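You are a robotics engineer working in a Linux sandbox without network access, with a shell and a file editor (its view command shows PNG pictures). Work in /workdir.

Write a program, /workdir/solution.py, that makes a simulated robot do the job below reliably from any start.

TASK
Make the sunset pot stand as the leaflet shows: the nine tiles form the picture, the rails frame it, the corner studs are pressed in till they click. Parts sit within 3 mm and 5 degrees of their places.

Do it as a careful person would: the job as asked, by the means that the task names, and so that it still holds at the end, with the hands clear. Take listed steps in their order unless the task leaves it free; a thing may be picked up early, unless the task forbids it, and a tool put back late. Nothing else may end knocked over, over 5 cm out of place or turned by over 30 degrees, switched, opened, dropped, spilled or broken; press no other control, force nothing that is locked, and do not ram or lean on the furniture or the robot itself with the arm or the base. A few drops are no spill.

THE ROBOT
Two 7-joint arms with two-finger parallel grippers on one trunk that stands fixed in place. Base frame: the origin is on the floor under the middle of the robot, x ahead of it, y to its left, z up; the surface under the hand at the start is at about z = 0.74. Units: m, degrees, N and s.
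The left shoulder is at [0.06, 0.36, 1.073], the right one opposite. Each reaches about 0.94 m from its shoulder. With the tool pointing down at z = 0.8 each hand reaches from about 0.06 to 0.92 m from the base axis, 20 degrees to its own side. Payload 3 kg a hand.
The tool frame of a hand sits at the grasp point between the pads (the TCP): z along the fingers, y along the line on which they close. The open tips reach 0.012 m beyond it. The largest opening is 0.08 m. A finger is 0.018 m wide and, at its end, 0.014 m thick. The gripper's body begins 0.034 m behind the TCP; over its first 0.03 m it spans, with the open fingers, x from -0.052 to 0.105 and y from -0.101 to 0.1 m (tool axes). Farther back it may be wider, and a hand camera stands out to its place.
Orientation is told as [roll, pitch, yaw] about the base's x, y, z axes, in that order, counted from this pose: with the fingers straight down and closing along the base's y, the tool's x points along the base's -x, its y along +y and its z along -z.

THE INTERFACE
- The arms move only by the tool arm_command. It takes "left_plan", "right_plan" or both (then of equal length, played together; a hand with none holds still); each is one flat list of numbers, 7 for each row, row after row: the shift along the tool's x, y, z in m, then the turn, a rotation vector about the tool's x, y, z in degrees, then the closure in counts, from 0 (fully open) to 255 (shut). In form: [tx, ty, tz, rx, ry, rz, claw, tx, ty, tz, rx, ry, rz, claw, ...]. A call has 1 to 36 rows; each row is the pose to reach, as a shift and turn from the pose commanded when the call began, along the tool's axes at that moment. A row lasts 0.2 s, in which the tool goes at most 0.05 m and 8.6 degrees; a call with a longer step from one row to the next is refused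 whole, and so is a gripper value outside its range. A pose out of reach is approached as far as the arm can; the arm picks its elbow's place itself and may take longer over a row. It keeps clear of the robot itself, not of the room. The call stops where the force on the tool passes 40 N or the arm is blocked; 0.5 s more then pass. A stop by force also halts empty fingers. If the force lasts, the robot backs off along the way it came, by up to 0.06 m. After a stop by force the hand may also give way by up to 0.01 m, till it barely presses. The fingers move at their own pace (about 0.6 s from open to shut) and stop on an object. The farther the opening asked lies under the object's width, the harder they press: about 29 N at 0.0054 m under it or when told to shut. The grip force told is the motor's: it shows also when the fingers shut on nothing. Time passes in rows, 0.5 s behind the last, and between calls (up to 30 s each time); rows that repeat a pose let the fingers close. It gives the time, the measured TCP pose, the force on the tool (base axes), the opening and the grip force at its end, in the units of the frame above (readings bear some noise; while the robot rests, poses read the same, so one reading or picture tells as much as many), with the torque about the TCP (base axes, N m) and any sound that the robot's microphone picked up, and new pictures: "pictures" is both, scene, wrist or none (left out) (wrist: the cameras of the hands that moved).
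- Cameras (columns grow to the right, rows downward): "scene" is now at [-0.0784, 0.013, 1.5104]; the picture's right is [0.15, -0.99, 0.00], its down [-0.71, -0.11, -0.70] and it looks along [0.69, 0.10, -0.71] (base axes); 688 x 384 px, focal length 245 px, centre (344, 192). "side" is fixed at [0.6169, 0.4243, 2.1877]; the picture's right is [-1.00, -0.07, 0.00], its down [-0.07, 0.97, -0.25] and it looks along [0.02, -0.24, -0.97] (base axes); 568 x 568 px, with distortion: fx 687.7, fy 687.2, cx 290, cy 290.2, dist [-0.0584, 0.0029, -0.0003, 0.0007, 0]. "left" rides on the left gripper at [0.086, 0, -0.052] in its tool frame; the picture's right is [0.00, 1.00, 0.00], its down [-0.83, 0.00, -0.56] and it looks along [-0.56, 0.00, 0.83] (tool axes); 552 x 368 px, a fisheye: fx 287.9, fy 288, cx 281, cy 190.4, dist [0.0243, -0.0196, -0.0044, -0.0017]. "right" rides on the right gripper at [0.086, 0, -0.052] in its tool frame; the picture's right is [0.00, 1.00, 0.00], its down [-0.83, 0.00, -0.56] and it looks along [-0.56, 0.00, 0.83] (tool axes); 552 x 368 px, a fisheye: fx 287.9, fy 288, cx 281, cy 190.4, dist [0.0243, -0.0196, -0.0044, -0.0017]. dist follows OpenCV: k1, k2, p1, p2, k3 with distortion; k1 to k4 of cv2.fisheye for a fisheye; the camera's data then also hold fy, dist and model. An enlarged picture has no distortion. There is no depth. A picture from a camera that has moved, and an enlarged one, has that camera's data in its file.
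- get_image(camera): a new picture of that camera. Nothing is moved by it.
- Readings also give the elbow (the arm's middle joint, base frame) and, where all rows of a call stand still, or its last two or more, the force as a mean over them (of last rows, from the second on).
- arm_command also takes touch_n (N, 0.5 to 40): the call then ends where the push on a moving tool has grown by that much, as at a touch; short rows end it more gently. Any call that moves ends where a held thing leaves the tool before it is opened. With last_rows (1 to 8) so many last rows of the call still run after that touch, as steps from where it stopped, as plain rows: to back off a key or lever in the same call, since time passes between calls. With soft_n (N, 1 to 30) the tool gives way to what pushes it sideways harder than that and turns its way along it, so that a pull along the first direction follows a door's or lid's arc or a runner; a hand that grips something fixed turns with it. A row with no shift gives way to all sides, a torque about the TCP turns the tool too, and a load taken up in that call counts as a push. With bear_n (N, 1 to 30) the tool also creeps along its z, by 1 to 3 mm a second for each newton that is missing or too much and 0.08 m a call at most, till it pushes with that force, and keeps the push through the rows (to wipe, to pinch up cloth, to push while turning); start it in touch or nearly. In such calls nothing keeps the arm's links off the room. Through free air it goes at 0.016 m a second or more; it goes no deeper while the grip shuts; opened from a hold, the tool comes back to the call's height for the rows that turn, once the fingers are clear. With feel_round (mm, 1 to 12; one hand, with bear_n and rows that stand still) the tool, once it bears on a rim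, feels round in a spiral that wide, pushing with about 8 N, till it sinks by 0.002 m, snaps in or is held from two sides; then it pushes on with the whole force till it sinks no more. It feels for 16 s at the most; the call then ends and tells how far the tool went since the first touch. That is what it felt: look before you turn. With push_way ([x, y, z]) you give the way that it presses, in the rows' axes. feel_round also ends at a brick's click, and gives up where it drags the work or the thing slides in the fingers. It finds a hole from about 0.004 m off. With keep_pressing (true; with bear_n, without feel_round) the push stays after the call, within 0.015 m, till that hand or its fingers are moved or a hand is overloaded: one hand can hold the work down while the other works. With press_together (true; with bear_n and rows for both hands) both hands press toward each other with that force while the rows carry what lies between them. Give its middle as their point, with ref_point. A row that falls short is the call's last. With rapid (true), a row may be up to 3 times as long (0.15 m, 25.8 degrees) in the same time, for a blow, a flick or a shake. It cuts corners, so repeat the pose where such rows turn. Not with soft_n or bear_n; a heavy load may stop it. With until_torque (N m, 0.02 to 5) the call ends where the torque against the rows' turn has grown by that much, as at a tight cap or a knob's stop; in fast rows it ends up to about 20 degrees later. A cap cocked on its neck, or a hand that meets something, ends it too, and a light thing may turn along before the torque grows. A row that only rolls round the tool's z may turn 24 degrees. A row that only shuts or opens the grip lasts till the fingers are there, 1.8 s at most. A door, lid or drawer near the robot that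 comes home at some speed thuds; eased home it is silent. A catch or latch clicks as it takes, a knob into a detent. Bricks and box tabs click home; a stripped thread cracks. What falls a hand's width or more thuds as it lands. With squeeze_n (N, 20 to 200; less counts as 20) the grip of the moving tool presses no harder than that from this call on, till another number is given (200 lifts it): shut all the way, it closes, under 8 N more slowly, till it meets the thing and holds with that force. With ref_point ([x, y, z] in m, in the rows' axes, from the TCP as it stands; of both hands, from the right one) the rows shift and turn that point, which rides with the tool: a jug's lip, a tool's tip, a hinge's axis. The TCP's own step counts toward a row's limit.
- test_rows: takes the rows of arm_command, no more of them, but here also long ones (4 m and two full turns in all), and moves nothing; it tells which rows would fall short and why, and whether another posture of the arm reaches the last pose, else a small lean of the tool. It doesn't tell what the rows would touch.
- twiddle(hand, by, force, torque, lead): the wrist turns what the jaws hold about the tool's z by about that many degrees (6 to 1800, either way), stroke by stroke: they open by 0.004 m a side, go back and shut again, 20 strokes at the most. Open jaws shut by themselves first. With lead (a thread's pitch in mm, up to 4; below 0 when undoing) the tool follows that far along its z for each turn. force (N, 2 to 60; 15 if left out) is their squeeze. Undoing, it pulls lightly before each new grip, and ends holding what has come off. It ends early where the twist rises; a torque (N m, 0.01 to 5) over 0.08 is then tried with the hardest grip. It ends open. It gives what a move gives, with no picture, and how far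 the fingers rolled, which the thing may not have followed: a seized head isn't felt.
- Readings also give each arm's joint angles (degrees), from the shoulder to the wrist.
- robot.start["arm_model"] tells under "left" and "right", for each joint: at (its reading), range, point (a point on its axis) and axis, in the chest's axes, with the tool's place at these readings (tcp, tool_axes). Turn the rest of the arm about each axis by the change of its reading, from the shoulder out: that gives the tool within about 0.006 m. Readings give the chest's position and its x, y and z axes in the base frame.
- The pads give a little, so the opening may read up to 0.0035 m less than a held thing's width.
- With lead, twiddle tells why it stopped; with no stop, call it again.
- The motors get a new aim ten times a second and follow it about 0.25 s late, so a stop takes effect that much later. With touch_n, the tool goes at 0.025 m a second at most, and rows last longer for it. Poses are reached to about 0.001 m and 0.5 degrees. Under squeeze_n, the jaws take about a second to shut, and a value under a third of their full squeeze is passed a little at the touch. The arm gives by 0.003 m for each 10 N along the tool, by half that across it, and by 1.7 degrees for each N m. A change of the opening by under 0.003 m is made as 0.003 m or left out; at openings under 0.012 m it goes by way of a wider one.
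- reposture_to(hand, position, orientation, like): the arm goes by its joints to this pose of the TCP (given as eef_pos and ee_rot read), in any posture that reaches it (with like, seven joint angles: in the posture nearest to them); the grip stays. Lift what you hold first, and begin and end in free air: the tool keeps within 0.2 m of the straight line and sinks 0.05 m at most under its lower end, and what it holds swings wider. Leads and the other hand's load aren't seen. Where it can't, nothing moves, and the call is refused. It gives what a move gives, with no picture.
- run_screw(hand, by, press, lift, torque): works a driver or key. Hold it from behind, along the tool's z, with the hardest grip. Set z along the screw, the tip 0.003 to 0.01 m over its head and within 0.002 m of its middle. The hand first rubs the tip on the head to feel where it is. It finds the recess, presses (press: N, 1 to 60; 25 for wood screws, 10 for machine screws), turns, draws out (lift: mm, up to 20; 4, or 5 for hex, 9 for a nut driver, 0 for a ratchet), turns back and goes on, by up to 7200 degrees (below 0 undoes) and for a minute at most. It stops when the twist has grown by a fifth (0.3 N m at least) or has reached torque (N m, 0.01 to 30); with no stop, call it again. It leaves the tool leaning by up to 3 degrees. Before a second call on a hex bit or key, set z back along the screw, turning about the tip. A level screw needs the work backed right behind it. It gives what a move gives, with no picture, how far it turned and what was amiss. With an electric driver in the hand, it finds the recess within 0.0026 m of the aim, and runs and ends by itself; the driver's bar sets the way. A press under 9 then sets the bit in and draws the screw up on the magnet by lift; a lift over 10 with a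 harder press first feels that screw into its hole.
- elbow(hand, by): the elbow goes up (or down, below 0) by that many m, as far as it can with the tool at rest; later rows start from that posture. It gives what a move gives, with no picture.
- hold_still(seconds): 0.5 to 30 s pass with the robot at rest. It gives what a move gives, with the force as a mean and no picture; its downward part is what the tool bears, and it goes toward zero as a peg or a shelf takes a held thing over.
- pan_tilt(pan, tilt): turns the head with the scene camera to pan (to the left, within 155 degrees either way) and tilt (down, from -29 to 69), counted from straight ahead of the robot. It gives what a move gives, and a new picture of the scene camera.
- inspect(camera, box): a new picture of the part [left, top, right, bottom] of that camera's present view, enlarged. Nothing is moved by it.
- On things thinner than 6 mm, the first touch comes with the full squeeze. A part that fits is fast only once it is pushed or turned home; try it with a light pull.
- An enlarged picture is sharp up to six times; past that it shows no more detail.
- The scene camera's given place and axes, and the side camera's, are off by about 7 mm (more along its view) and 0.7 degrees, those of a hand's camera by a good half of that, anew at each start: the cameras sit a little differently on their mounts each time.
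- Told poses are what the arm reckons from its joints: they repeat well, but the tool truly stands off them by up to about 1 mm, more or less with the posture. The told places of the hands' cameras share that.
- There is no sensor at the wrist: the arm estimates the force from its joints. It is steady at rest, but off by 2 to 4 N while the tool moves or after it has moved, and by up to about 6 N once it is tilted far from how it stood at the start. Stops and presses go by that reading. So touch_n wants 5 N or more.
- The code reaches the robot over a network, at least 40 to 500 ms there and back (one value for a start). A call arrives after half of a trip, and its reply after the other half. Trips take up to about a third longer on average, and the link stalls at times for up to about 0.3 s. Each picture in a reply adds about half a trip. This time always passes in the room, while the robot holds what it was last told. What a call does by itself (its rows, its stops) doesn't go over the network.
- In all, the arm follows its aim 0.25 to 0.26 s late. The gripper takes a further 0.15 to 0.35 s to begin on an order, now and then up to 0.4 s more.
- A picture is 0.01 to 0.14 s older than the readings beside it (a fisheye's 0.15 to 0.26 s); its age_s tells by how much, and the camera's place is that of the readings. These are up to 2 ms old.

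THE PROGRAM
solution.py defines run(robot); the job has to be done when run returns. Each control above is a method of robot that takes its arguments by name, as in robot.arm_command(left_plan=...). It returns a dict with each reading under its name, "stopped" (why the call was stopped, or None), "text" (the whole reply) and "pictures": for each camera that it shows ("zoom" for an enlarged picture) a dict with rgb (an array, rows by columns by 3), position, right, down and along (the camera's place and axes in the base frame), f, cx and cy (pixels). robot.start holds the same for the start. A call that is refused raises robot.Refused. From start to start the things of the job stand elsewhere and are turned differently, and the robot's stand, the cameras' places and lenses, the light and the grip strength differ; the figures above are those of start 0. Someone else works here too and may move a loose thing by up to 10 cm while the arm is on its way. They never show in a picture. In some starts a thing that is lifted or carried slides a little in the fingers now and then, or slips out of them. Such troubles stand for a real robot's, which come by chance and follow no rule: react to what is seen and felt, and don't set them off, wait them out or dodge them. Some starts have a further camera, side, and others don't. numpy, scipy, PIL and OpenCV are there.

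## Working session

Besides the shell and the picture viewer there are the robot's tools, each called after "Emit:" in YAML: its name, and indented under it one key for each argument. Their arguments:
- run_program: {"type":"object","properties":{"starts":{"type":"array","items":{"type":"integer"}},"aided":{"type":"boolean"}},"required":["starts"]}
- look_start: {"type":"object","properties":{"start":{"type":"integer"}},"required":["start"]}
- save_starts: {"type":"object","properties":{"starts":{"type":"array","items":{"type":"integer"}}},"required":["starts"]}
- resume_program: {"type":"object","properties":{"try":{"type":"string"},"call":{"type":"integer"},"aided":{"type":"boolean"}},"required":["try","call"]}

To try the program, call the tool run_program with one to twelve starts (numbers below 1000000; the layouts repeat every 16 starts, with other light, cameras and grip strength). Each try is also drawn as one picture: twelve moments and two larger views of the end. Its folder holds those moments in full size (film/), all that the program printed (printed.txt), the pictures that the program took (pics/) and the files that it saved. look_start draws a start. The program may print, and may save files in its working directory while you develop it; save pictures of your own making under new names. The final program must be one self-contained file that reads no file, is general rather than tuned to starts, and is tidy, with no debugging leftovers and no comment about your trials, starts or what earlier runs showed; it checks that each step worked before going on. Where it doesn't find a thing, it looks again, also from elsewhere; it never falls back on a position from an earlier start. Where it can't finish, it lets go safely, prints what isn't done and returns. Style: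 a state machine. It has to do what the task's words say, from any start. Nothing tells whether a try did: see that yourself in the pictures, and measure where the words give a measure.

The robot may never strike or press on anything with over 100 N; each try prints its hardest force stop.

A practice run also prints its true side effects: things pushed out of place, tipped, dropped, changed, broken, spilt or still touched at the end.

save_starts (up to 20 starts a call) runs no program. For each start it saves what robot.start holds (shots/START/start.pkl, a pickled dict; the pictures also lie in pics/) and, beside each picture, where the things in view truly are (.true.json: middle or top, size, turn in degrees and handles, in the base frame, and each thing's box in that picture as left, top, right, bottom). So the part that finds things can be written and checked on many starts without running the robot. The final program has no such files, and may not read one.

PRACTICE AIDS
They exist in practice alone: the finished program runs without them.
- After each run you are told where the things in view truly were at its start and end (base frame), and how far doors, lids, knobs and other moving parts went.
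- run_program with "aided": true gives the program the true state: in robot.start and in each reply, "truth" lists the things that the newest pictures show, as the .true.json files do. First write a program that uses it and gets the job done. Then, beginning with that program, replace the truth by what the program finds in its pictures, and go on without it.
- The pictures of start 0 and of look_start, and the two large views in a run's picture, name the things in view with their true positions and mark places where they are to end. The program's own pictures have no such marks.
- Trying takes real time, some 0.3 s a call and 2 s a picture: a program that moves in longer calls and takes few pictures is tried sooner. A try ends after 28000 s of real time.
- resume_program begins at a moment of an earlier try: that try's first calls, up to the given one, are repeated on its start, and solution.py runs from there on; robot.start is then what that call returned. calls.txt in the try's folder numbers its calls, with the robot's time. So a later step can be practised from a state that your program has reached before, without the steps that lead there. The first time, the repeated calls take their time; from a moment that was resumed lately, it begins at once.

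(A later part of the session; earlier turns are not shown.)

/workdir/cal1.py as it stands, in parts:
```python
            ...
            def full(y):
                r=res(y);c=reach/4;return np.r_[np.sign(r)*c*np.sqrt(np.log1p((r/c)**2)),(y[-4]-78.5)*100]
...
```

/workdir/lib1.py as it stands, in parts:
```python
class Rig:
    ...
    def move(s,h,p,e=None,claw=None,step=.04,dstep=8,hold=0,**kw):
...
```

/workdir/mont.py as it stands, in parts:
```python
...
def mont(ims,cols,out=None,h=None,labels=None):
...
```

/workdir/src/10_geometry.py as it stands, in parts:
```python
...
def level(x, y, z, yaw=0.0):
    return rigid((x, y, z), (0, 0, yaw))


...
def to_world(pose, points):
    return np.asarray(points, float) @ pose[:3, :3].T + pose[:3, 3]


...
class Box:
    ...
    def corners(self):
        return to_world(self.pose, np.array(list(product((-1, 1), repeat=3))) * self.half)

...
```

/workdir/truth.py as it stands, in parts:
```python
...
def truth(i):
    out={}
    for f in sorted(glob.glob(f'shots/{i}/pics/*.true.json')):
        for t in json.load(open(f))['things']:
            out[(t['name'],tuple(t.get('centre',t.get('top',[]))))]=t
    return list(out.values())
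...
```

```bash
cd /workdir && cat head.py dev.py tfind.py mont.py truth.py
```

```text
from itertools import product
from dataclasses import dataclass, field, replace
from functools import cached_property
import os; os.environ["OPENBLAS_NUM_THREADS"]="1"
import cv2, pickle, glob, json
import numpy as np
from numpy.linalg import norm
from scipy.optimize import least_squares, linear_sum_assignment
from scipy.spatial.transform import Rotation
np.set_printoptions(precision=3,suppress=True,linewidth=180)
import glob as _g
exec(open('/workdir/head.py').read())
for _f in sorted(_g.glob('/workdir/src/[1-9]*.py')): exec(compile(open(_f).read(),_f,'exec'))
from mont import mont
from truth import truth
def draw(v,items,k=1,im=None):
    if im is None: im=cv2.resize(v.rgb[...,::-1],None,fx=k,fy=k,interpolation=cv2.INTER_CUBIC)
    for it in items:
        sh,pose=it[:2];col=it[2] if len(it)>2 else (255,0,255)
        P=to_world(pose,sh.points);P=P[~hidden([b.grown(-4e-4) for b in sh.at(pose)],v.eye,P)]
        for u in v.project(P):
            if abs(u).max()<5000: cv2.circle(im,tuple(((u+.5)*k*8-4).astype(int)),6,col,-1,cv2.LINE_AA,3)
    return im
def crop(v,items,P,r,size=200):
    u=v.project(np.array(P));h=r*v.f/to_local(v.pose,P)[2];k=size/2/h
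    M=np.array([[k,0,size/2-k*u[0]],[0,k,size/2-k*u[1]]]);im=cv2.warpAffine(v.rgb[...,::-1],M,(size,size),flags=cv2.INTER_CUBIC)
    for it in items:
        sh,pose=it[:2];col=it[2] if len(it)>2 else (255,0,255)
        Q=to_world(pose,sh.points);Q=Q[~hidden([b.grown(-4e-4) for b in sh.at(pose)],v.eye,Q)]
        for w in v.project(Q)@M[:,:2].T+M[:,2]:
            if abs(w).max()<5000: cv2.circle(im,tuple((w*8).astype(int)),5,col,-1,cv2.LINE_AA,3)
    return im
from dev import *
import time,sys
A=[];W=[];NAMES='gull cloud flock shore sail sun bow stern wave'.split()
for D in sorted(glob.glob('runs/00[67]_*')):
    L=pickle.load(open(D+'/log.pkl','rb'))
    if not L: continue
    i=int(D.split('start')[1]);t0=time.time()
    if len(sys.argv)>1 and str(i) not in sys.argv: continue
    v=View(L[5]['pic']);b=spot_empty_base(v)
    f=fit_shape([v],BASE,b,freedom(.005,1,.008,.7))
    B=level(.79,round(f.pose[1,3]/.05)*.05,.764)
    X=inverse(v.told)@B@inverse(f.pose)@v.told
    V=[View(l['pic'],X) for l in L[1:4]]
    bo=shifted(B,(-.05,0,-.014))
    lf=Leaflet.read(View(L[4]['pic'],X))
    tb=spot_table(View(L[0]['pic'],X),bo)
    be=Bench(tb,bo,lf,B);P=be.find_parts(V,(TILES,RAILS,STUDS));be.loose=P
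    pickle.dump((tb.pose,tb.half,bo,lf.wall.pose,lf.wall.half,B,[(p.kind.name,p.pose,p.face) for p in P]),open(f'v/bench{i%16}.pkl','wb'))
    msg=[];worst=0
    for t in truth(i):
        k=t['name'].split()[1];c=[p for p in P if p.kind.name==k]
        p=min(c,key=lambda p:norm(p.middle-t['centre']));e=norm(p.middle-t['centre'])*1e3
        dy=wrap(yaw_of(p.pose@level(0,0,0,-90*(k=='tile')))-t['yaw'],{'tile':360,'rail':180,'stud':90}[k]);dt=wrap(tilt_of(p.pose)-t['tilt'],90 if k=='rail' else 360)
        if e>3 or abs(dy)>3 or abs(dt)>3 or (k=='tile' and NAMES[p.face]!=t['name'].split()[0]): msg.append(f"{t['name']}{t['centre'][:2]} e{e:.0f} y{dy:.0f} t{dt:.0f}")
        else: worst=max(worst,e)
    c=to_local(bo,tb.corners())
    print(i,[sum(p.kind is k for p in P) for k in (TILES,RAILS,STUDS)],[float(round(min(p.quality for p in P if p.kind is k),2)) for k in (TILES,RAILS,STUDS)],c.min(0)[:2],c.max(0)[1].round(3),f'{worst:.1f}mm {time.time()-t0:.0f}s',msg)
    A.append(np.vstack([np.hstack(lf.faces[3*r:3*r+3]) for r in range(3)])[...,::-1].astype(np.uint8))
    for p in P:
        if p.kind is STUDS: W.append(crop(min(V,key=lambda v:norm(v.project(p.middle)-v.size/2)),[(STUD,p.pose)],p.middle,.028,110))
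mont(A+W,15,'v/m.png',h=110)
import sys,cv2,numpy as np
def mont(ims,cols,out=None,h=None,labels=None):
    ims=[cv2.imread(f) if isinstance(f,str) else f for f in ims]
    if h: ims=[cv2.resize(i,(int(i.shape[1]*h/i.shape[0]),h),interpolation=cv2.INTER_AREA if h<i.shape[0] else cv2.INTER_CUBIC) for i in ims]
    H=max(i.shape[0] for i in ims);W=max(i.shape[1] for i in ims)
    rows=(len(ims)+cols-1)//cols
    M=np.zeros((rows*H,cols*W,3),np.uint8)
    for k,i in enumerate(ims):
        r,c=divmod(k,cols);M[r*H:r*H+i.shape[0],c*W:c*W+i.shape[1]]=i
        if labels:
            cv2.putText(M,str(labels[k]),(c*W+3,r*H+14),0,.45,(0,0,0),3);cv2.putText(M,str(labels[k]),(c*W+3,r*H+14),0,.45,(0,255,255),1)
    if out: cv2.imwrite(out,M)
    return M
if __name__=='__main__':
    out,cols,h=sys.argv[1],int(sys.argv[2]),int(sys.argv[3])
    mont(sys.argv[4:],cols,out,h or None,[f.split('/')[-1][:-4] for f in sys.argv[4:]])
import json,glob
def truth(i):
    out={}
    for f in sorted(glob.glob(f'shots/{i}/pics/*.true.json')):
        for t in json.load(open(f))['things']:
            out[(t['name'],tuple(t.get('centre',t.get('top',[]))))]=t
    return list(out.values())
if __name__=='__main__':
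  for i in range(16):
    T=truth(i)
    print('==',i,len(T), set(k for t in T for k in t)-{'name','centre','size','yaw','tilt','foot_top_z','box'})
    print('; '.join(f"{t['name'].split()[0][:5]} {t['centre'][0]*1000:.0f},{t['centre'][1]*1000:.0f},{t['centre'][2]*1000:.0f} y{t['yaw']:.0f}"+(f" T{t['tilt']}" if t['tilt'] else '') for t in sorted(T,key=lambda t:t['name'][::-1])))
```

```bash
cd /workdir && cat lib1.py e3.py cal3.py; ls runs runs/006_start0
```

```text
class Rig:
    def __init__(s,robot):
        s.r=robot;s.last=robot.start;s.claw={h:int(round(255*(1-robot.start[h+'_finger_gap']/.08))) for h in ('left','right')};s.log=[]
        s.cam={}
    def pose(s,h): return np.array(s.last[h+'_eef_pos']),rpy2R(s.last[h+'_ee_rot'])
    def move(s,h,p,e=None,claw=None,step=.04,dstep=8,hold=0,**kw):
        p0,Ra=s.pose(h);R=Ra if e is None else (rpy2R(e) if np.ndim(e)==1 else e)
        if p is None:p=p0
        if claw is not None:s.claw[h]=claw
        d=Ra.T@(np.array(p)-p0);w=Rot.from_matrix(Ra.T@R).as_rotvec(degrees=True)
        n=max(1,int(np.ceil(max(np.linalg.norm(d)/step,np.linalg.norm(w)/dstep))))
        rows=[]
        for k in list(range(1,n+1))+[n]*hold: rows+=[*(d*k/n),*(w*k/n),s.claw[h]]
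        s.last=s.r.arm_command(**{h+'_plan':[float(x) for x in rows]},**kw)
        p1,R1=s.pose(h)
        print(f"{s.last['time']:.1f}",h,'to',np.round(p,4),'err mm',((p1-p)*1000).round(1),'deg',Rot.from_matrix(R1@R.T).as_rotvec(degrees=True).round(1),'F',s.last[h+'_force'],'gap',s.last[h+'_finger_gap'],s.last[h+'_grasp_force'],'q',np.round(s.last[h+'_joint angles']).astype(int),s.last['stopped'] or '',s.last.get('sound',''))
        return s.last
    def zoom(s,h,box,tag=''):
        z=s.r.inspect(camera=h,box=[float(b) for b in box])['pictures']['zoom']
        s.log.append(dict(tag=tag,hand=h,box=box,pic=z,state={k:v for k,v in s.last.items() if k not in('pictures',)}))
        return z
    def pic(s,h,tag=''):
        z=s.r.get_image(camera=h)['pictures'][h]
        s.log.append(dict(tag=tag,hand=h,box=None,pic=z,state={k:v for k,v in s.last.items() if k not in('pictures',)}))
        return z
    def handcam(s,h):
        p,R=s.pose(h)
        return dict(position=p+R@[.0865,0,-.052],right=R@[0,1,0],down=R@[-.8265,0,-.563],along=R@[-.563,0,.8265],f=287.9,fy=288.,cx=281.,cy=190.4,dist=[0.0243,-0.0196,-0.0044,-0.0017],model='fisheye')
    def zoom_at(s,h,P,r,tag=''):
        c=s.handcam(h);uv=project(c,np.array(P)+r*np.array([[1,1,0],[1,-1,0],[-1,1,0],[-1,-1,0]]))
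        b=[*np.maximum(uv.min(0),0),*np.minimum(uv.max(0),[552,368])]
        return s.zoom(h,b,tag)
    def save(s,name='log.pkl'): pickle.dump(s.log,open(name,'wb'))
def run(robot):
    g=Rig(robot)
    import io,contextlib
    try:
      with contextlib.redirect_stdout(open('out.txt','w')):
        g.move('left',[.42,.48,1.0],[0,0,0],claw=0)
        g.move('right',[.42,-.48,1.0],[0,0,0])
        r=robot.pan_tilt(pan=4,tilt=42);p=r['pictures']['scene'];g.log.append(dict(tag='scene',pic=p))
        o=ortho(p,.5,.95,-.5,.65,.762,.0025)
        hsv=cv2.cvtColor(o,cv2.COLOR_RGB2HSV)
        m=((hsv[...,1]>100)&(hsv[...,0]<24)&(hsv[...,0]>6)).astype(np.uint8)
        m=cv2.morphologyEx(m,cv2.MORPH_OPEN,np.ones((41,41)))
        n,l,st,c=cv2.connectedComponentsWithStats(m)
        k=1+np.argmax(st[1:,4]);by=.65-c[k][0]*.0025
        for P,f in [((.72,by+.38,.75),1300),((.72,by+.05,.75),1300),((.72,by-.28,.75),1300),((1.02,by-.03,.85),1400),((.795,by,.76),6*p['f'])]:
            u,v=project(p,P)[0];w=344*p['f']/f;hh=w*384/688
            g.zoom('scene',[u-w,v-hh,u+w,v+hh],'sz')
        B=np.array([.795,by,.76])
        for h,sg in (('left',1),('right',-1)):
            g.move(h,[.62,by+sg*.08,.95],[0,0,0])
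            g.zoom(h,[130,230,430,368],'fing')
            g.move(h,None,None,claw=160)
            g.zoom(h,[200,250,360,350],'fing')
            g.claw[h]=0
            for p,e in [([.70,by+sg*.08,.94],[0,0,0]),([.75,by+sg*.10,.92],[0,0,-sg*80]),([.72,by+sg*.12,.94],[0,0,-sg*140]),([.78,by+sg*.08,.88],[0,-22,-sg*20]),([.74,by+sg*.12,.94],[0,0,sg*50])]:
                r=g.move(h,p,e)
                g.zoom_at(h,B,.11,'base')
            g.move(h,[.42,sg*.48,1.0],[0,0,0])
    finally: g.save()
exec(open('cal1.py').read().split("if __name__")[0])
G=np.array([103.,96.5,79.5,12,0,4]);out=[]
NOM=from_axes([.0865,0,-.052],[0,1,0],[-.8268,0,-.5625],[-.5625,0,.8268])
for D,by in (('runs/006_start0',.05),('runs/006_start1',.15),('runs/006_start2',-.05),('runs/006_start35',.05)):
    for h in ('left','right'):
        A=pickle.load(open(D+'/log.pkl','rb'))
        L=[l for l in A if l['tag']=='base' and l['hand']==h]
        V=[View(l['pic'],blockers=[Box.spanning((-.014,.014),(s*.035,s*.07),(-.04,.017)).at(tool(l['state'],h)) for s in(1,-1)]) for l in L]
        B=level(.79,by,.764)
        F=[fit_shape([v],shape(G),B,freedom(.005,.5,.004,.5)) for v in V]
        C=[inverse(v.pose)@f.pose for v,f in zip(V,F)]
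        if D[-1]=='0':print(np.array([(inverse(tool(l['state'],h))@v.told)[:3,3]*1e3 for l,v in zip(L,V)]).round(1).tolist())
        for mode in (0,1):
            T=[v.told.copy() for v in V]
            if mode:
                for t,l in zip(T,L): t[:3,3]=l['state'][h+'_eef_pos']+t[:3,:3]@NOM[:3,:3].T@NOM[:3,3]
            def he(y):
                X=rigid(y[:3]*1e-3,y[3:6]);Bb=nudged(B,y[6:9]*1e-3,(0,0,y[9]));r=[]
                for t,c in zip(T,C):
                    E=t@X@c
                    r.append(np.r_[(E[:3,3]-Bb[:3,3])*1e3,turn_of(E@inverse(Bb))*3])
                return np.r_[np.ravel(r),y[8]*.6]
            o=least_squares(he,np.zeros(10))
            print(D[-3:],h,mode,'X',o.x[:6].round(2),'B',o.x[6:10].round(2),'rms',np.sqrt((o.fun[:-1].reshape(-1,6)**2).mean(0)).round(2))
        X=rigid(o.x[:3]*1e-3,o.x[3:6])
        out.append(([(l['pic'],l['state'][h+'_finger_gap']) for l in A if l['tag']=='fing' and l['hand']==h],X))
def fing(g,gap):
    a,b,c,d,e=g*1e-3;E=[]
    for s in(1,-1):
        y=lambda k:s*(gap/2+k)
        E+=[((.0075,y(.002),a),(.0075,y(.010),a)),((.0088,y(b),-.005),(.0088,y(b),.007)),((.0088,y(.002),c),(.0088,y(.009),c)),((-.0088,y(.002),d),(-.0088,y(.008),d)),((.006,y(e),-.006),(-.007,y(e),-.006))]
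    return Shape([Box(rigid((0,0,1)),(1e-3,)*3)],.001,[(np.array(p),np.array(q)) for p,q in E])
g=np.array([10.5,10.,-6.2,-6.2,8.6])
for it in range(3):
    M=[];S=[]
    for pics,X in out:
        for p,gap in pics:
            v=View(p);v.pose=NOM@X;v.img=v.image;sh=fing(g,gap)
            f=fit_shape([v],sh,np.eye(4),freedom(.002,0,.002))
            q,n,ok,st=find(v,to_world(f.pose,sh.points),sh.directions,6 if it==0 else 2.5,4);M.append((v,gap,q,n,ok));S.append(f.pose[:3,3]*1e3)
            if it==2:print(round(gap,4),S[-1].round(2),round(f.share,2),end=' | ' if gap>.07 else '\n')
    def res(y):
        t=y[5:].reshape(-1,3)
        r=np.concatenate([((v.project(fing(y[:5],gap).points+t[k//2]*1e-3)-q)*n).sum(1)[ok]*500/v.f for k,(v,gap,q,n,ok) in enumerate(M)])
        return np.r_[r,t.ravel()*.5]
    o=least_squares(res,np.r_[g,np.zeros(24)],loss='soft_l1',f_scale=.3);g=o.x[:5];print('g',g,np.median(abs(o.fun)))
print(o.x[5:].reshape(-1,3).round(2).tolist())
runs:
002_start0
003_start12
005_start11
006_start0
006_start1
006_start2
006_start35
007_start20
007_start21
007_start22
007_start23
007_start24
007_start25
007_start26
007_start27
007_start28
007_start29
007_start30
007_start31

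runs/006_start0:
calls.txt
film
film.png
log.pkl
out.txt
pics
printed.txt
solution.py
```

View /workdir/start0/pics/000_scene.png

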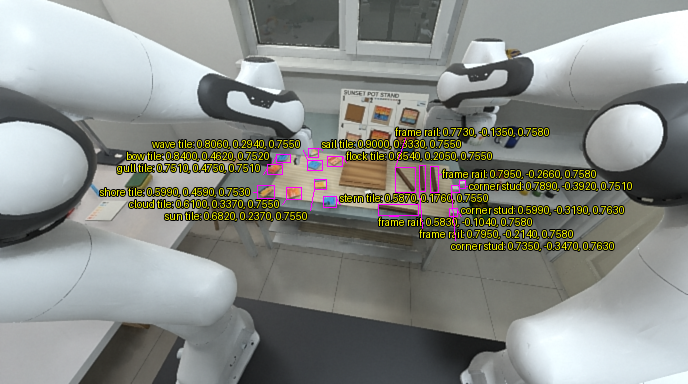

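```bash
cd /workdir && cat > lay.py <<'EOF'
from dev import *
ims=[]
for i in range(16):
    im=np.full((190,400,3),255,np.uint8)
    P=lambda p:(int((0.72-p[1])*330*8),int((1.06-p[0])*330*8))
    def poly(c,col,t=1):
        h=cv2.convexHull(np.array([P(p) for p in c],np.int32));cv2.polylines(im,[h],True,col,t,cv2.LINE_AA,3)
    try:
        tp,th,bo,wp,wh,B,parts=pickle.load(open(f'v/bench{i}.pkl','rb'))
        poly(Box(tp,th).corners(),(0,160,0));poly(BOARD.at(bo)[0].corners(),(0,180,220));poly(BASE.at(B)[0].corners(),(0,90,200));poly(Box(wp,wh).corners(),(150,150,150))
        for k,pose,f in parts:
            if k=='stud': poly(to_world(pose,STUD.corners),(255,0,255))
    except Exception as e: print(i,e)
    for t in truth(i):
        k=t['name'].split()[1];sh={'tile':TILE,'rail':RAIL,'stud':STUD}[k]
        poly(to_world(level(*t['centre'],t['yaw']),sh.corners),(0,0,255) if t['tilt']>2 else (0,0,0) if k!='tile' else (200,100,0))
    for s in(1,-1): cv2.circle(im,P((.06,s*.36)),int(.80*330*8),(200,200,200),1,cv2.LINE_AA,3)
    ims.append(im)
mont(ims,4,'v/m.png',labels=range(16))
L=pickle.load(open('runs/006_start1/log.pkl','rb'));cv2.imwrite('v/l.png',L[4]['pic']['rgb'][...,::-1])
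EOF
python3 lay.py
```

```text
10 [Errno 2] No such file or directory: 'v/bench10.pkl'
```

View /workdir/v/m.png

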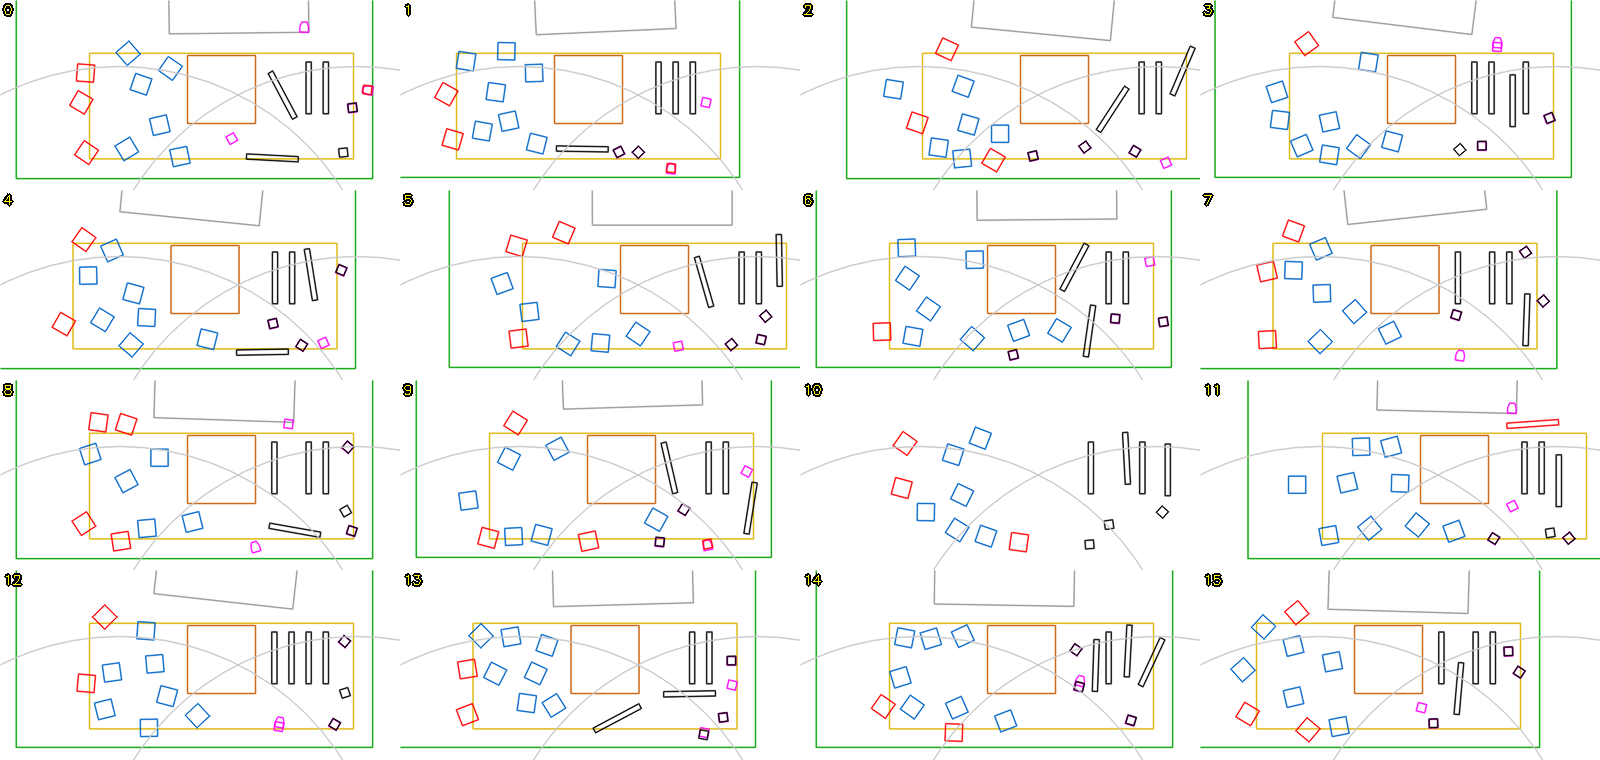

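View /workdir/v/l.png

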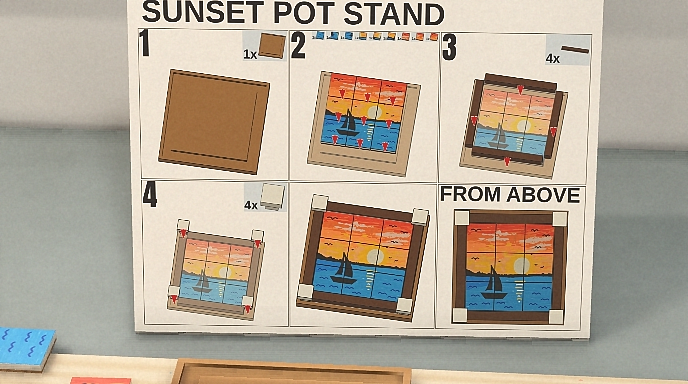

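```bash
cd /workdir && python3 -c "
import pickle,numpy as np
s=pickle.load(open('shots/0/start.pkl','rb'))
print([k for k in s]);print(s['arm_model']['left'])
print({k:v for k,v in s['pictures']['left'].items() if k!='rgb'});print({k:v for k,v in s['pictures']['scene'].items() if k!='rgb'})
for i in range(0,36,5):
    s=pickle.load(open(f'shots/{i}/start.pkl','rb'));print(s['chest position'],s['left_eef_pos'],s['right_eef_pos'],s['left_ee_rot'],s['head pan, tilt'],s['pictures']['scene']['f'],s['pictures']['left']['f'])
"; cat runs/005_start11/printed.txt | cut -c1-420 | head -20
```

```text
['stopped', 'text', 'time', 'left_eef_pos', 'left_ee_rot', 'left_force', 'left_torque', 'left_finger_gap', 'left_grasp_force', 'left_joint angles', 'left_elbow', 'right_eef_pos', 'right_ee_rot', 'right_force', 'right_torque', 'right_finger_gap', 'right_grasp_force', 'right_joint angles', 'right_elbow', 'chest position', 'chest axes', 'head pan, tilt', 'pictures', 'arm_model']
{'at': [3.83, -19.37, 5.29, 143.75, 2.14, 55.65, 7.64], 'range': [[-164.0, 164.0], [-99.0, 99.0], [-164.0, 164.0], [6.0, 174.0], [-164.0, 164.0], [-33.0, 179.0], [-209.0, 119.0]], 'point': [[0.06, 0.36, 0.0], [0.06, 0.36, 0.0], [-0.0446, 0.367, 0.2981], [0.0322, 0.3542, 0.3254], [0.3919, 0.303, 0.1762], [0.3919, 0.303, 0.1762], [0.479, 0.2914, 0.0691]], 'axis': [[0.0, 0.0, -1.0], [0.0668, 0.9978, 0.0], [0.331, -0.0222, -0.9434], [0.1532, 0.9877, 0.0306], [-0.8175, 0.1093, 0.5655], [0.1324, 0.9912, -0.0002], [0.0015, 0.0, 1.0]], 'slides': [False, False, False, False, False, False, False], 'tcp': [0.4788, 0.2914, -0.0309], 'tool_axes': [[-1.0, -0.0005, 0.0015], [-0.0005, 1.0, 0.0], [-0.0015, 0.0, -1.0]]}
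{'position': array([0.3921, 0.2909, 1.0941]), 'right': array([-4.e-04,  1.e+00, -7.e-04]), 'down': array([8.274e-01, 7.000e-04, 5.616e-01]), 'along': array([ 5.616e-01, -3.000e-04, -8.274e-01]), 'f': 287.9, 'cx': 281.0, 'cy': 190.4, 'fy': 288.0, 'dist': array([ 0.0243, -0.0196, -0.0044, -0.0017]), 'model': 'fisheye', 'age_s': 0.234}
{'position': array([-0.0784,  0.013 ,  1.5104]), 'right': array([ 0.15  , -0.9887,  0.    ]), 'down': array([-0.7058, -0.1071, -0.7002]), 'along': array([ 0.6923,  0.105 , -0.7139]), 'f': 245.1, 'cx': 344.0, 'cy': 192.0, 'age_s': 0.089}
[0.0001, -0.0, 1.0731] [0.4788, 0.2914, 1.0421] [0.654, -0.233, 1.0604] [0.0, 0.1, 0.0] [8.6, 45.6] 245.1 287.9
[0.0, -0.0001, 1.0729] [0.6557, 0.1879, 1.0415] [0.5899, -0.3371, 1.0021] [0.0, 0.0, 0.0] [-3.5, 44.2] 240.2 287.9
[-0.0001, 0.0, 1.0728] [0.5138, 0.2039, 1.0618] [0.49, -0.1961, 0.9909] [0.0, 0.0, -0.1] [-1.2, 44.3] 307.3 287.9
[0.0001, 0.0, 1.0731] [0.5112, 0.4422, 1.0625] [0.5727, -0.1162, 1.023] [0.2, 0.2, -0.3] [6.4, 43.6] 292.7 287.9
[-0.0, 0.0001, 1.0729] [0.5526, 0.319, 1.0075] [0.6374, -0.1356, 1.0053] [0.0, 0.1, -0.1] [8.6, 43.7] 248.8 287.9
[0.0001, -0.0, 1.0731] [0.6114, 0.2679, 1.046] [0.6304, -0.2382, 1.0756] [0.0, 0.0, 0.0] [5.5, 44.1] 286.0 287.9
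[-0.0, 0.0001, 1.0731] [0.5761, 0.3313, 1.0827] [0.6388, -0.2566, 1.0347] [0.0, -0.1, 0.1] [9.5, 47.0] 255.1 287.9
[0.0, -0.0, 1.0729] [0.5054, 0.324, 1.0125] [0.6615, -0.1874, 1.0554] [0.0, 0.1, 0.0] [3.7, 42.1] 229.9 287.9
1.8 left to [0.45 0.15 1.  ] err mm [-0.3  0.2 -0.1] deg [ 0.1 -0.2  0. ] F [1.4, 1.3, 2.1] gap 0.0401 0.0 q [ 16 -13  12 144   3  48  26]  
4.9 right to [ 0.45   -0.1083  1.0722] err mm [0.2 0.7 0.7] deg [ 0.  -0.1  0.1] F [-0.9, -0.1, -0.7] gap 0.08 0.1 q [  40  -20  -20  148   66   50 -115]  
8.1 left to [0.45 0.15 1.  ] err mm [-0.3  0.2  0.4] deg [0.1 0.1 0.2] F [1.6, 0.3, 1.2] gap 0.0401 0.0 q [ 26 -12   3 144   1  49 -62]  
13.5 left to [0.45 0.15 1.  ] err mm [ 0.4 -0.1  0.3] deg [-0.1 -0.3  0.1] F [0.7, 1.0, -0.7] gap 0.0401 0.1 q [  6 -14  22 144   7  48 113]  
16.6 left to [0.42 0.48 1.  ] err mm [ 0.8  0.1 -0.4] deg [-0.3  0.3 -0.2] F [0.5, 0.8, -0.6] gap 0.08 0.0 q [  2 -25 -22 154 -11  50 -10]  
19.8 right to [ 0.42 -0.48  1.  ] err mm [-1.  -0.7 -0.2] deg [ 0.1 -0.1 -0.2] F [0.1, 1.8, -0.4] gap 0.08 0.1 q [-21 -24   2 155   1  49 -20]  
```

```bash
cd /workdir && cat > e5.py <<'EOF'
def run(robot):
    g=Rig(robot)
    import io,contextlib
    S=np.array([.06,.36,1.073])
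    def stretch(p,R):
        z=R[:,2];d=np.array(p)-.207*z-S;a=d@z
        return np.hypot(a,np.linalg.norm(d-a*z)-.088)
    with contextlib.redirect_stdout(open('out.txt','w')):
        g.move('right',[.42,-.48,1.0],[0,0,0])
        for e in ([0,0,0],[0,-15,0],[0,20,-180],[0,45,-180],[0,45,-135],[0,60,-180]):
            if e[2]==-180 and e[1]==20: g.move('left',[.7,.45,.9],[0,0,-90])
            g.move('left',[.75,.45,.85],e)
            p,R=g.pose('left');lo,hi=0,.3
            for k in range(7):
                m=(lo+hi)/2
                t=robot.test_rows(left_plan=[float(x) for x in [*(R.T@[m,0,0]),0,0,0,0]])['text']
                if 'every row' in t: lo=m
                else: hi=m;bad=t
            print(e,'limit x',p[0]+lo,'stretch',stretch(p+[lo,0,0],R),bad[:300])
            for d in (-.02,-.01,-.005,0):
                g.move('left',p+[lo+d,0,0],e,hold=1);print('   stretch',round(stretch(*g.pose('left')),4))
            g.move('left',[.75,.45,.85],e)
EOF
cat lib0.py lib1.py e5.py > solution.py
```

```text
(no output)
```

Emit:
run_program:
  starts: [2]
  aided: true

```text
start 2: the program ran to its end; ended at 91 s after 80 calls; force stops 0; side effects: none; picture: runs/008_start2/film.png
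truly, at the start (base frame, m): gull tile middle [0.689, 0.366, 0.752], turned 161.0 degrees; cloud tile middle [0.581, 0.23, 0.755], turned -84.0 degrees; flock tile middle [0.576, 0.135, 0.754], turned -30.0 degrees; shore tile middle [0.684, 0.211, 0.755], turned -16.0 degrees; sail tile middle [0.912, 0.276, 0.754], turned -115.0 degrees; sun tile middle [0.614, 0.301, 0.755], turned 172.0 degrees; bow tile middle [0.8, 0.227, 0.755], turned 160.0 degrees; stern tile middle [0.656, 0.115, 0.755], turned -90.0 degrees; wave tile middle [0.791, 0.438, 0.745], turned 171.0 degrees; frame rail middle [0.846, -0.438, 0.758], turned 157.0 degrees; frame rail middle [0.73, -0.226, 0.758], turned 147.0 degrees; frame rail middle [0.795, -0.314, 0.758], turned 0.0 degrees; frame rail middle [0.795, -0.366, 0.758], turned 0.0 degrees; corner stud middle [0.603, -0.294, 0.763], turned 149.0 degrees; corner stud middle [0.616, -0.142, 0.763], turned 36.0 degrees; corner stud middle [0.589, 0.015, 0.763], turned 104.0 degrees
truly, at the end (base frame, m): gull tile middle [0.689, 0.366, 0.752], turned 161.0 degrees; cloud tile middle [0.581, 0.23, 0.755], turned -84.0 degrees; flock tile middle [0.576, 0.135, 0.754], turned -30.0 degrees; shore tile middle [0.684, 0.211, 0.755], turned -16.0 degrees; sail tile middle [0.912, 0.276, 0.754], turned -115.0 degrees; sun tile middle [0.614, 0.301, 0.755], turned 172.0 degrees; bow tile middle [0.8, 0.227, 0.755], turned 160.0 degrees; stern tile middle [0.656, 0.115, 0.755], turned -90.0 degrees; wave tile middle [0.791, 0.438, 0.745], turned 171.0 degrees; frame rail middle [0.846, -0.438, 0.758], turned 157.0 degrees; frame rail middle [0.73, -0.226, 0.758], turned 147.0 degrees; frame rail middle [0.795, -0.314, 0.758], turned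 0.0 degrees; frame rail middle [0.795, -0.366, 0.758], turned 0.0 degrees; corner stud middle [0.603, -0.294, 0.763], turned 149.0 degrees; corner stud middle [0.616, -0.142, 0.763], turned 36.0 degrees; corner stud middle [0.589, 0.015, 0.763], turned 104.0 degrees
```

```bash
cd /workdir && sed -e 's/gap.* q / q /' runs/008_start2/out.txt | tr '\n' ' ' | sed -e 's/ \([0-9.]* left to\)/\n\1/g' | cut -c1-420 | grep -v "to \[0.75 0.45 0.85\].*\] *$"
```

```text
2.3 right to [ 0.42 -0.48  1.  ] err mm [ 0.  -0.3 -0.8] deg [ 0.2 -0.1  0.1] F [1.1, -0.5, 0.9]  q [ -5 -25 -14 155  -7  49 -13]  
5.3 left to [0.75 0.45 0.85] err mm [-0.3  0.1  0.3] deg [-0.1  0.1  0. ] F [0.8, -0.9, 0.6]  q [-6 41 -1 92  1 47 -8]   [0, 0, 0] limit x 0.86454375 stretch 0.7221396326616385 left hand would fall short: row 1 (row 1: the arm is stretched; short by 0.005 m and 0.0 degrees; no clear posture reaches the last pose from here; it does with the tool turned by [21.0, -21.0, 0.0] degrees about the base axes)
9.4 left to [0.8445 0.4501 0.8503] err mm [-0.2 -0.3 -0.4] deg [0. 0. 0.] F [-1.9, 0.9, 0.9]  q [-6 63 -1 52  1 65 -7]      stretch 0.7016
10.6 left to [0.8545 0.4501 0.8503] err mm [0.2 0.4 0.9] deg [0. 0. 0.] F [0.2, -0.5, 1.4]  q [-6 68 -1 43  1 69 -7]      stretch 0.712
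11.9 left to [0.8595 0.4501 0.8503] err mm [-0.6  0.1 -0.3] deg [0. 0. 0.] F [0.4, 1.2, 0.6]  q [-6 71 -1 37  1 72 -7]      stretch 0.7162
14.0 left to [0.8645 0.4501 0.8503] err mm [-1.6 -1.1  0.1] deg [-0.1 -0.3 -0. ] F [0.1, 0.6, -0.3]  q [ -2  77 -15  26  15  77  -9]      stretch 0.719
17.2 left to [0.75 0.45 0.85] err mm [ 0.2 -0.1 -0.1] deg [-0.2  0.1 -0.1] F [0.9, 1.5, -1.0]  q [  5  38 -12 104  21  25 -22]   [0, -15, 0] limit x 0.91191875 stretch 0.7201677550625842 left hand would fall short: row 1 (row 1: the arm is stretched; short by 0.004 m and 0.0 degrees; no clear posture reaches the last pose from here; it does with the tool turned by [0.0, -30.0, 0.0] degrees about the base axes)
21.5 left to [0.8919 0.4499 0.8499] err mm [-0.3  0.4 -0.7] deg [-0.2  0.4 -0.1] F [0.9, 1.4, -0.3]  q [  0  66 -13  53  17  49 -13]      stretch 0.701
22.8 left to [0.9019 0.4499 0.8499] err mm [ 0.3  0.  -0.2] deg [ 0.3 -0.1 -0. ] F [0.7, 1.5, -0.4]  q [  0  70 -13  45  16  51 -12]      stretch 0.7098
24.1 left to [0.9069 0.4499 0.8499] err mm [-0.5 -0.4 -0.3] deg [-0.2 -0.1 -0.1] F [-0.4, 2.0, -0.1]  q [ -1  72 -12  40  16  54 -12]      stretch 0.7141
25.6 left to [0.9119 0.4499 0.8499] err mm [0.2 0.  0.7] deg [ 0.4 -0.1  0. ] F [-0.5, 0.9, 0.4]  q [ -3  79 -12  28  15  59 -10]      stretch 0.7195
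31.2 left to [0.7  0.45 0.9 ] err mm [ 0.  -0.7  0.6] deg [ 0.1  0.3 -0.2] F [1.3, 0.9, 0.4]  q [-12  29   4 105  -3  47 -96]  
34.4 left to [0.75 0.45 0.85] err mm [ 0.3  0.2 -0.2] deg [ 0.2 -0.2  0.3] F [1.7, 0.5, 0.7]  q [ -27   38   18  108  -24   17 -172]   [0, 20, -180] limit x 0.92608125 stretch 0.7193983181640619 left hand would fall short: row 1 (row 1: the arm is stretched; short by 0.003 m and 0.0 degrees; no clear posture reaches the last pose from here)
39.0 left to [0.9061 0.4502 0.8498] err mm [ 0.1 -0.2 -0.5] deg [ 0.   0.2 -0. ] F [-0.7, 1.2, 0.5]  q [ -17   68   20   52  -21   43 -179]      stretch 0.7009
40.3 left to [0.9161 0.4502 0.8498] err mm [-0.7 -0.2 -0.1] deg [ 0.   0.1 -0. ] F [-0.4, 0.4, 0.5]  q [ -16   72   20   45  -21   46 -180]      stretch 0.7097
41.6 left to [0.9211 0.4502 0.8498] err mm [0.  1.1 0.5] deg [ 0.   0.1 -0. ] F [-0.2, 0.6, -0.4]  q [ -14   75   20   38  -20   49 -181]      stretch 0.7154
43.0 left to [0.9261 0.4502 0.8498] err mm [-0.1 -0.5 -0.3] deg [-0.1 -0.4 -0. ] F [1.1, 1.4, 1.4]  q [ -11   79   16   30  -15   52 -184]      stretch 0.7189
47.0 left to [0.75 0.45 0.85] err mm [ 0.9 -0.3 -0.8] deg [-0.3  0.7  0. ] F [0.2, 1.5, 0.3]  q [ -16   41    5  116  -18  -22 -174]   [0, 45, -180] limit x 0.9712125 stretch 0.7215303021998706 left hand would fall short: row 1 (row 1: the arm is stretched; short by 0.004 m and 0.0 degrees; no clear posture reaches the last pose from here)
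52.0 left to [0.9512 0.4497 0.8492] err mm [ 0.1 -0.6  0.3] deg [ 0.3 -0.  -0. ] F [0.0, 0.9, 0.2]  q [ -14   74   14   52  -15   11 -182]      stretch 0.7014
53.3 left to [0.9612 0.4497 0.8492] err mm [-0.2  0.6  0.7] deg [-0.2 -0.2 -0. ] F [1.4, 2.4, 1.3]  q [ -14   78   16   44  -15   14 -184]      stretch 0.7108
54.6 left to [0.9662 0.4497 0.8492] err mm [-0.1 -0.1  0. ] deg [-0.2  0.3 -0.1] F [1.2, 1.2, 1.5]  q [ -12   82   16   37  -14   18 -185]      stretch 0.7162
56.0 left to [0.9712 0.4497 0.8492] err mm [-1.6 -0.2  0.1] deg [ 0.1 -0.2  0.2] F [0.1, -0.4, 0.7]  q [ -10   88   15   24  -12   23 -187]      stretch 0.7192
62.4 left to [0.75 0.45 0.85] err mm [-1.1  0.5 -0.1] deg [ 0.1  0.2 -0.1] F [-0.6, -1.3, 1.1]  q [  46   59  -50  112   37    1 -149]   [0, 45, -135] limit x 0.9504625 stretch 0.7196924873212693 left hand would fall short: row 1 (row 1: the arm is stretched; short by 0.004 m and 0.0 degrees; no clear posture reaches the last pose from here)
67.1 left to [0.9305 0.4505 0.8499] err mm [-0.2  0.2  0.6] deg [ 0.1 -0.  -0. ] F [0.7, 0.3, 0.7]  q [  24   84  -57   53   30   30 -133]      stretch 0.6994
68.3 left to [0.9405 0.4505 0.8499] err mm [-0.2  0.1  0.1] deg [-0.3 -0.   0.1] F [-0.6, -0.3, 1.4]  q [  20   86  -57   44   28   34 -131]      stretch 0.7094
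69.6 left to [0.9455 0.4505 0.8499] err mm [ 0.7 -0.7  0.4] deg [ 0.1 -0.  -0. ] F [0.2, 1.0, 2.1]  q [  17   88  -58   38   27   36 -129]      stretch 0.7151
71.1 left to [0.9505 0.4505 0.8499] err mm [-0.5 -0.2 -0.2] deg [ 0.1 -0.  -0. ] F [-1.0, 0.4, 2.6]  q [  12   91  -58   28   25   40 -126]      stretch 0.719
78.4 left to [0.75 0.45 0.85] err mm [-0.2  0.7  2.5] deg [0.1 0.3 0.3] F [0.3, -0.5, 1.8]  q [ -65   64   58  105 -162   22  -72]   [0, 60, -180] limit x 0.9701124999999999 stretch 0.717290914639982 left hand would fall short: row 1 (row 1: joint 2 at its end (1 is at the shoulder); short by 0.006 m and 0.0 degrees; another posture of the arm reaches the last pose)
83.3 left to [0.9501 0.4507 0.8525] err mm [ 0.2 -1.8 -2.1] deg [-0.3  0.1  0.1] F [-0.6, 1.6, 0.4]  q [ -28   89   44   41  -88    4 -142]      stretch 0.6987
84.6 left to [0.9601 0.4507 0.8525] err mm [-0.3  0.9  0.3] deg [-0.2 -0.4 -0.3] F [0.8, 1.1, 0.9]  q [ -26   93   50   35  -81    6 -156]      stretch 0.7076
85.8 left to [0.9651 0.4507 0.8525] err mm [ 0.1 -0.3  0.1] deg [-0.2  0.1  0.3] F [0.0, 1.7, -0.2]  q [ -23   96   54   30  -76    8 -163]      stretch 0.7126
87.1 left to [0.9701 0.4507 0.8525] err mm [-0.5  0.2  0.5] deg [ 0.2  0.1 -0.2] F [-0.9, 0.3, -0.7]  q [ -16   96   42   23  -47    7 -179]      stretch 0.7167
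```

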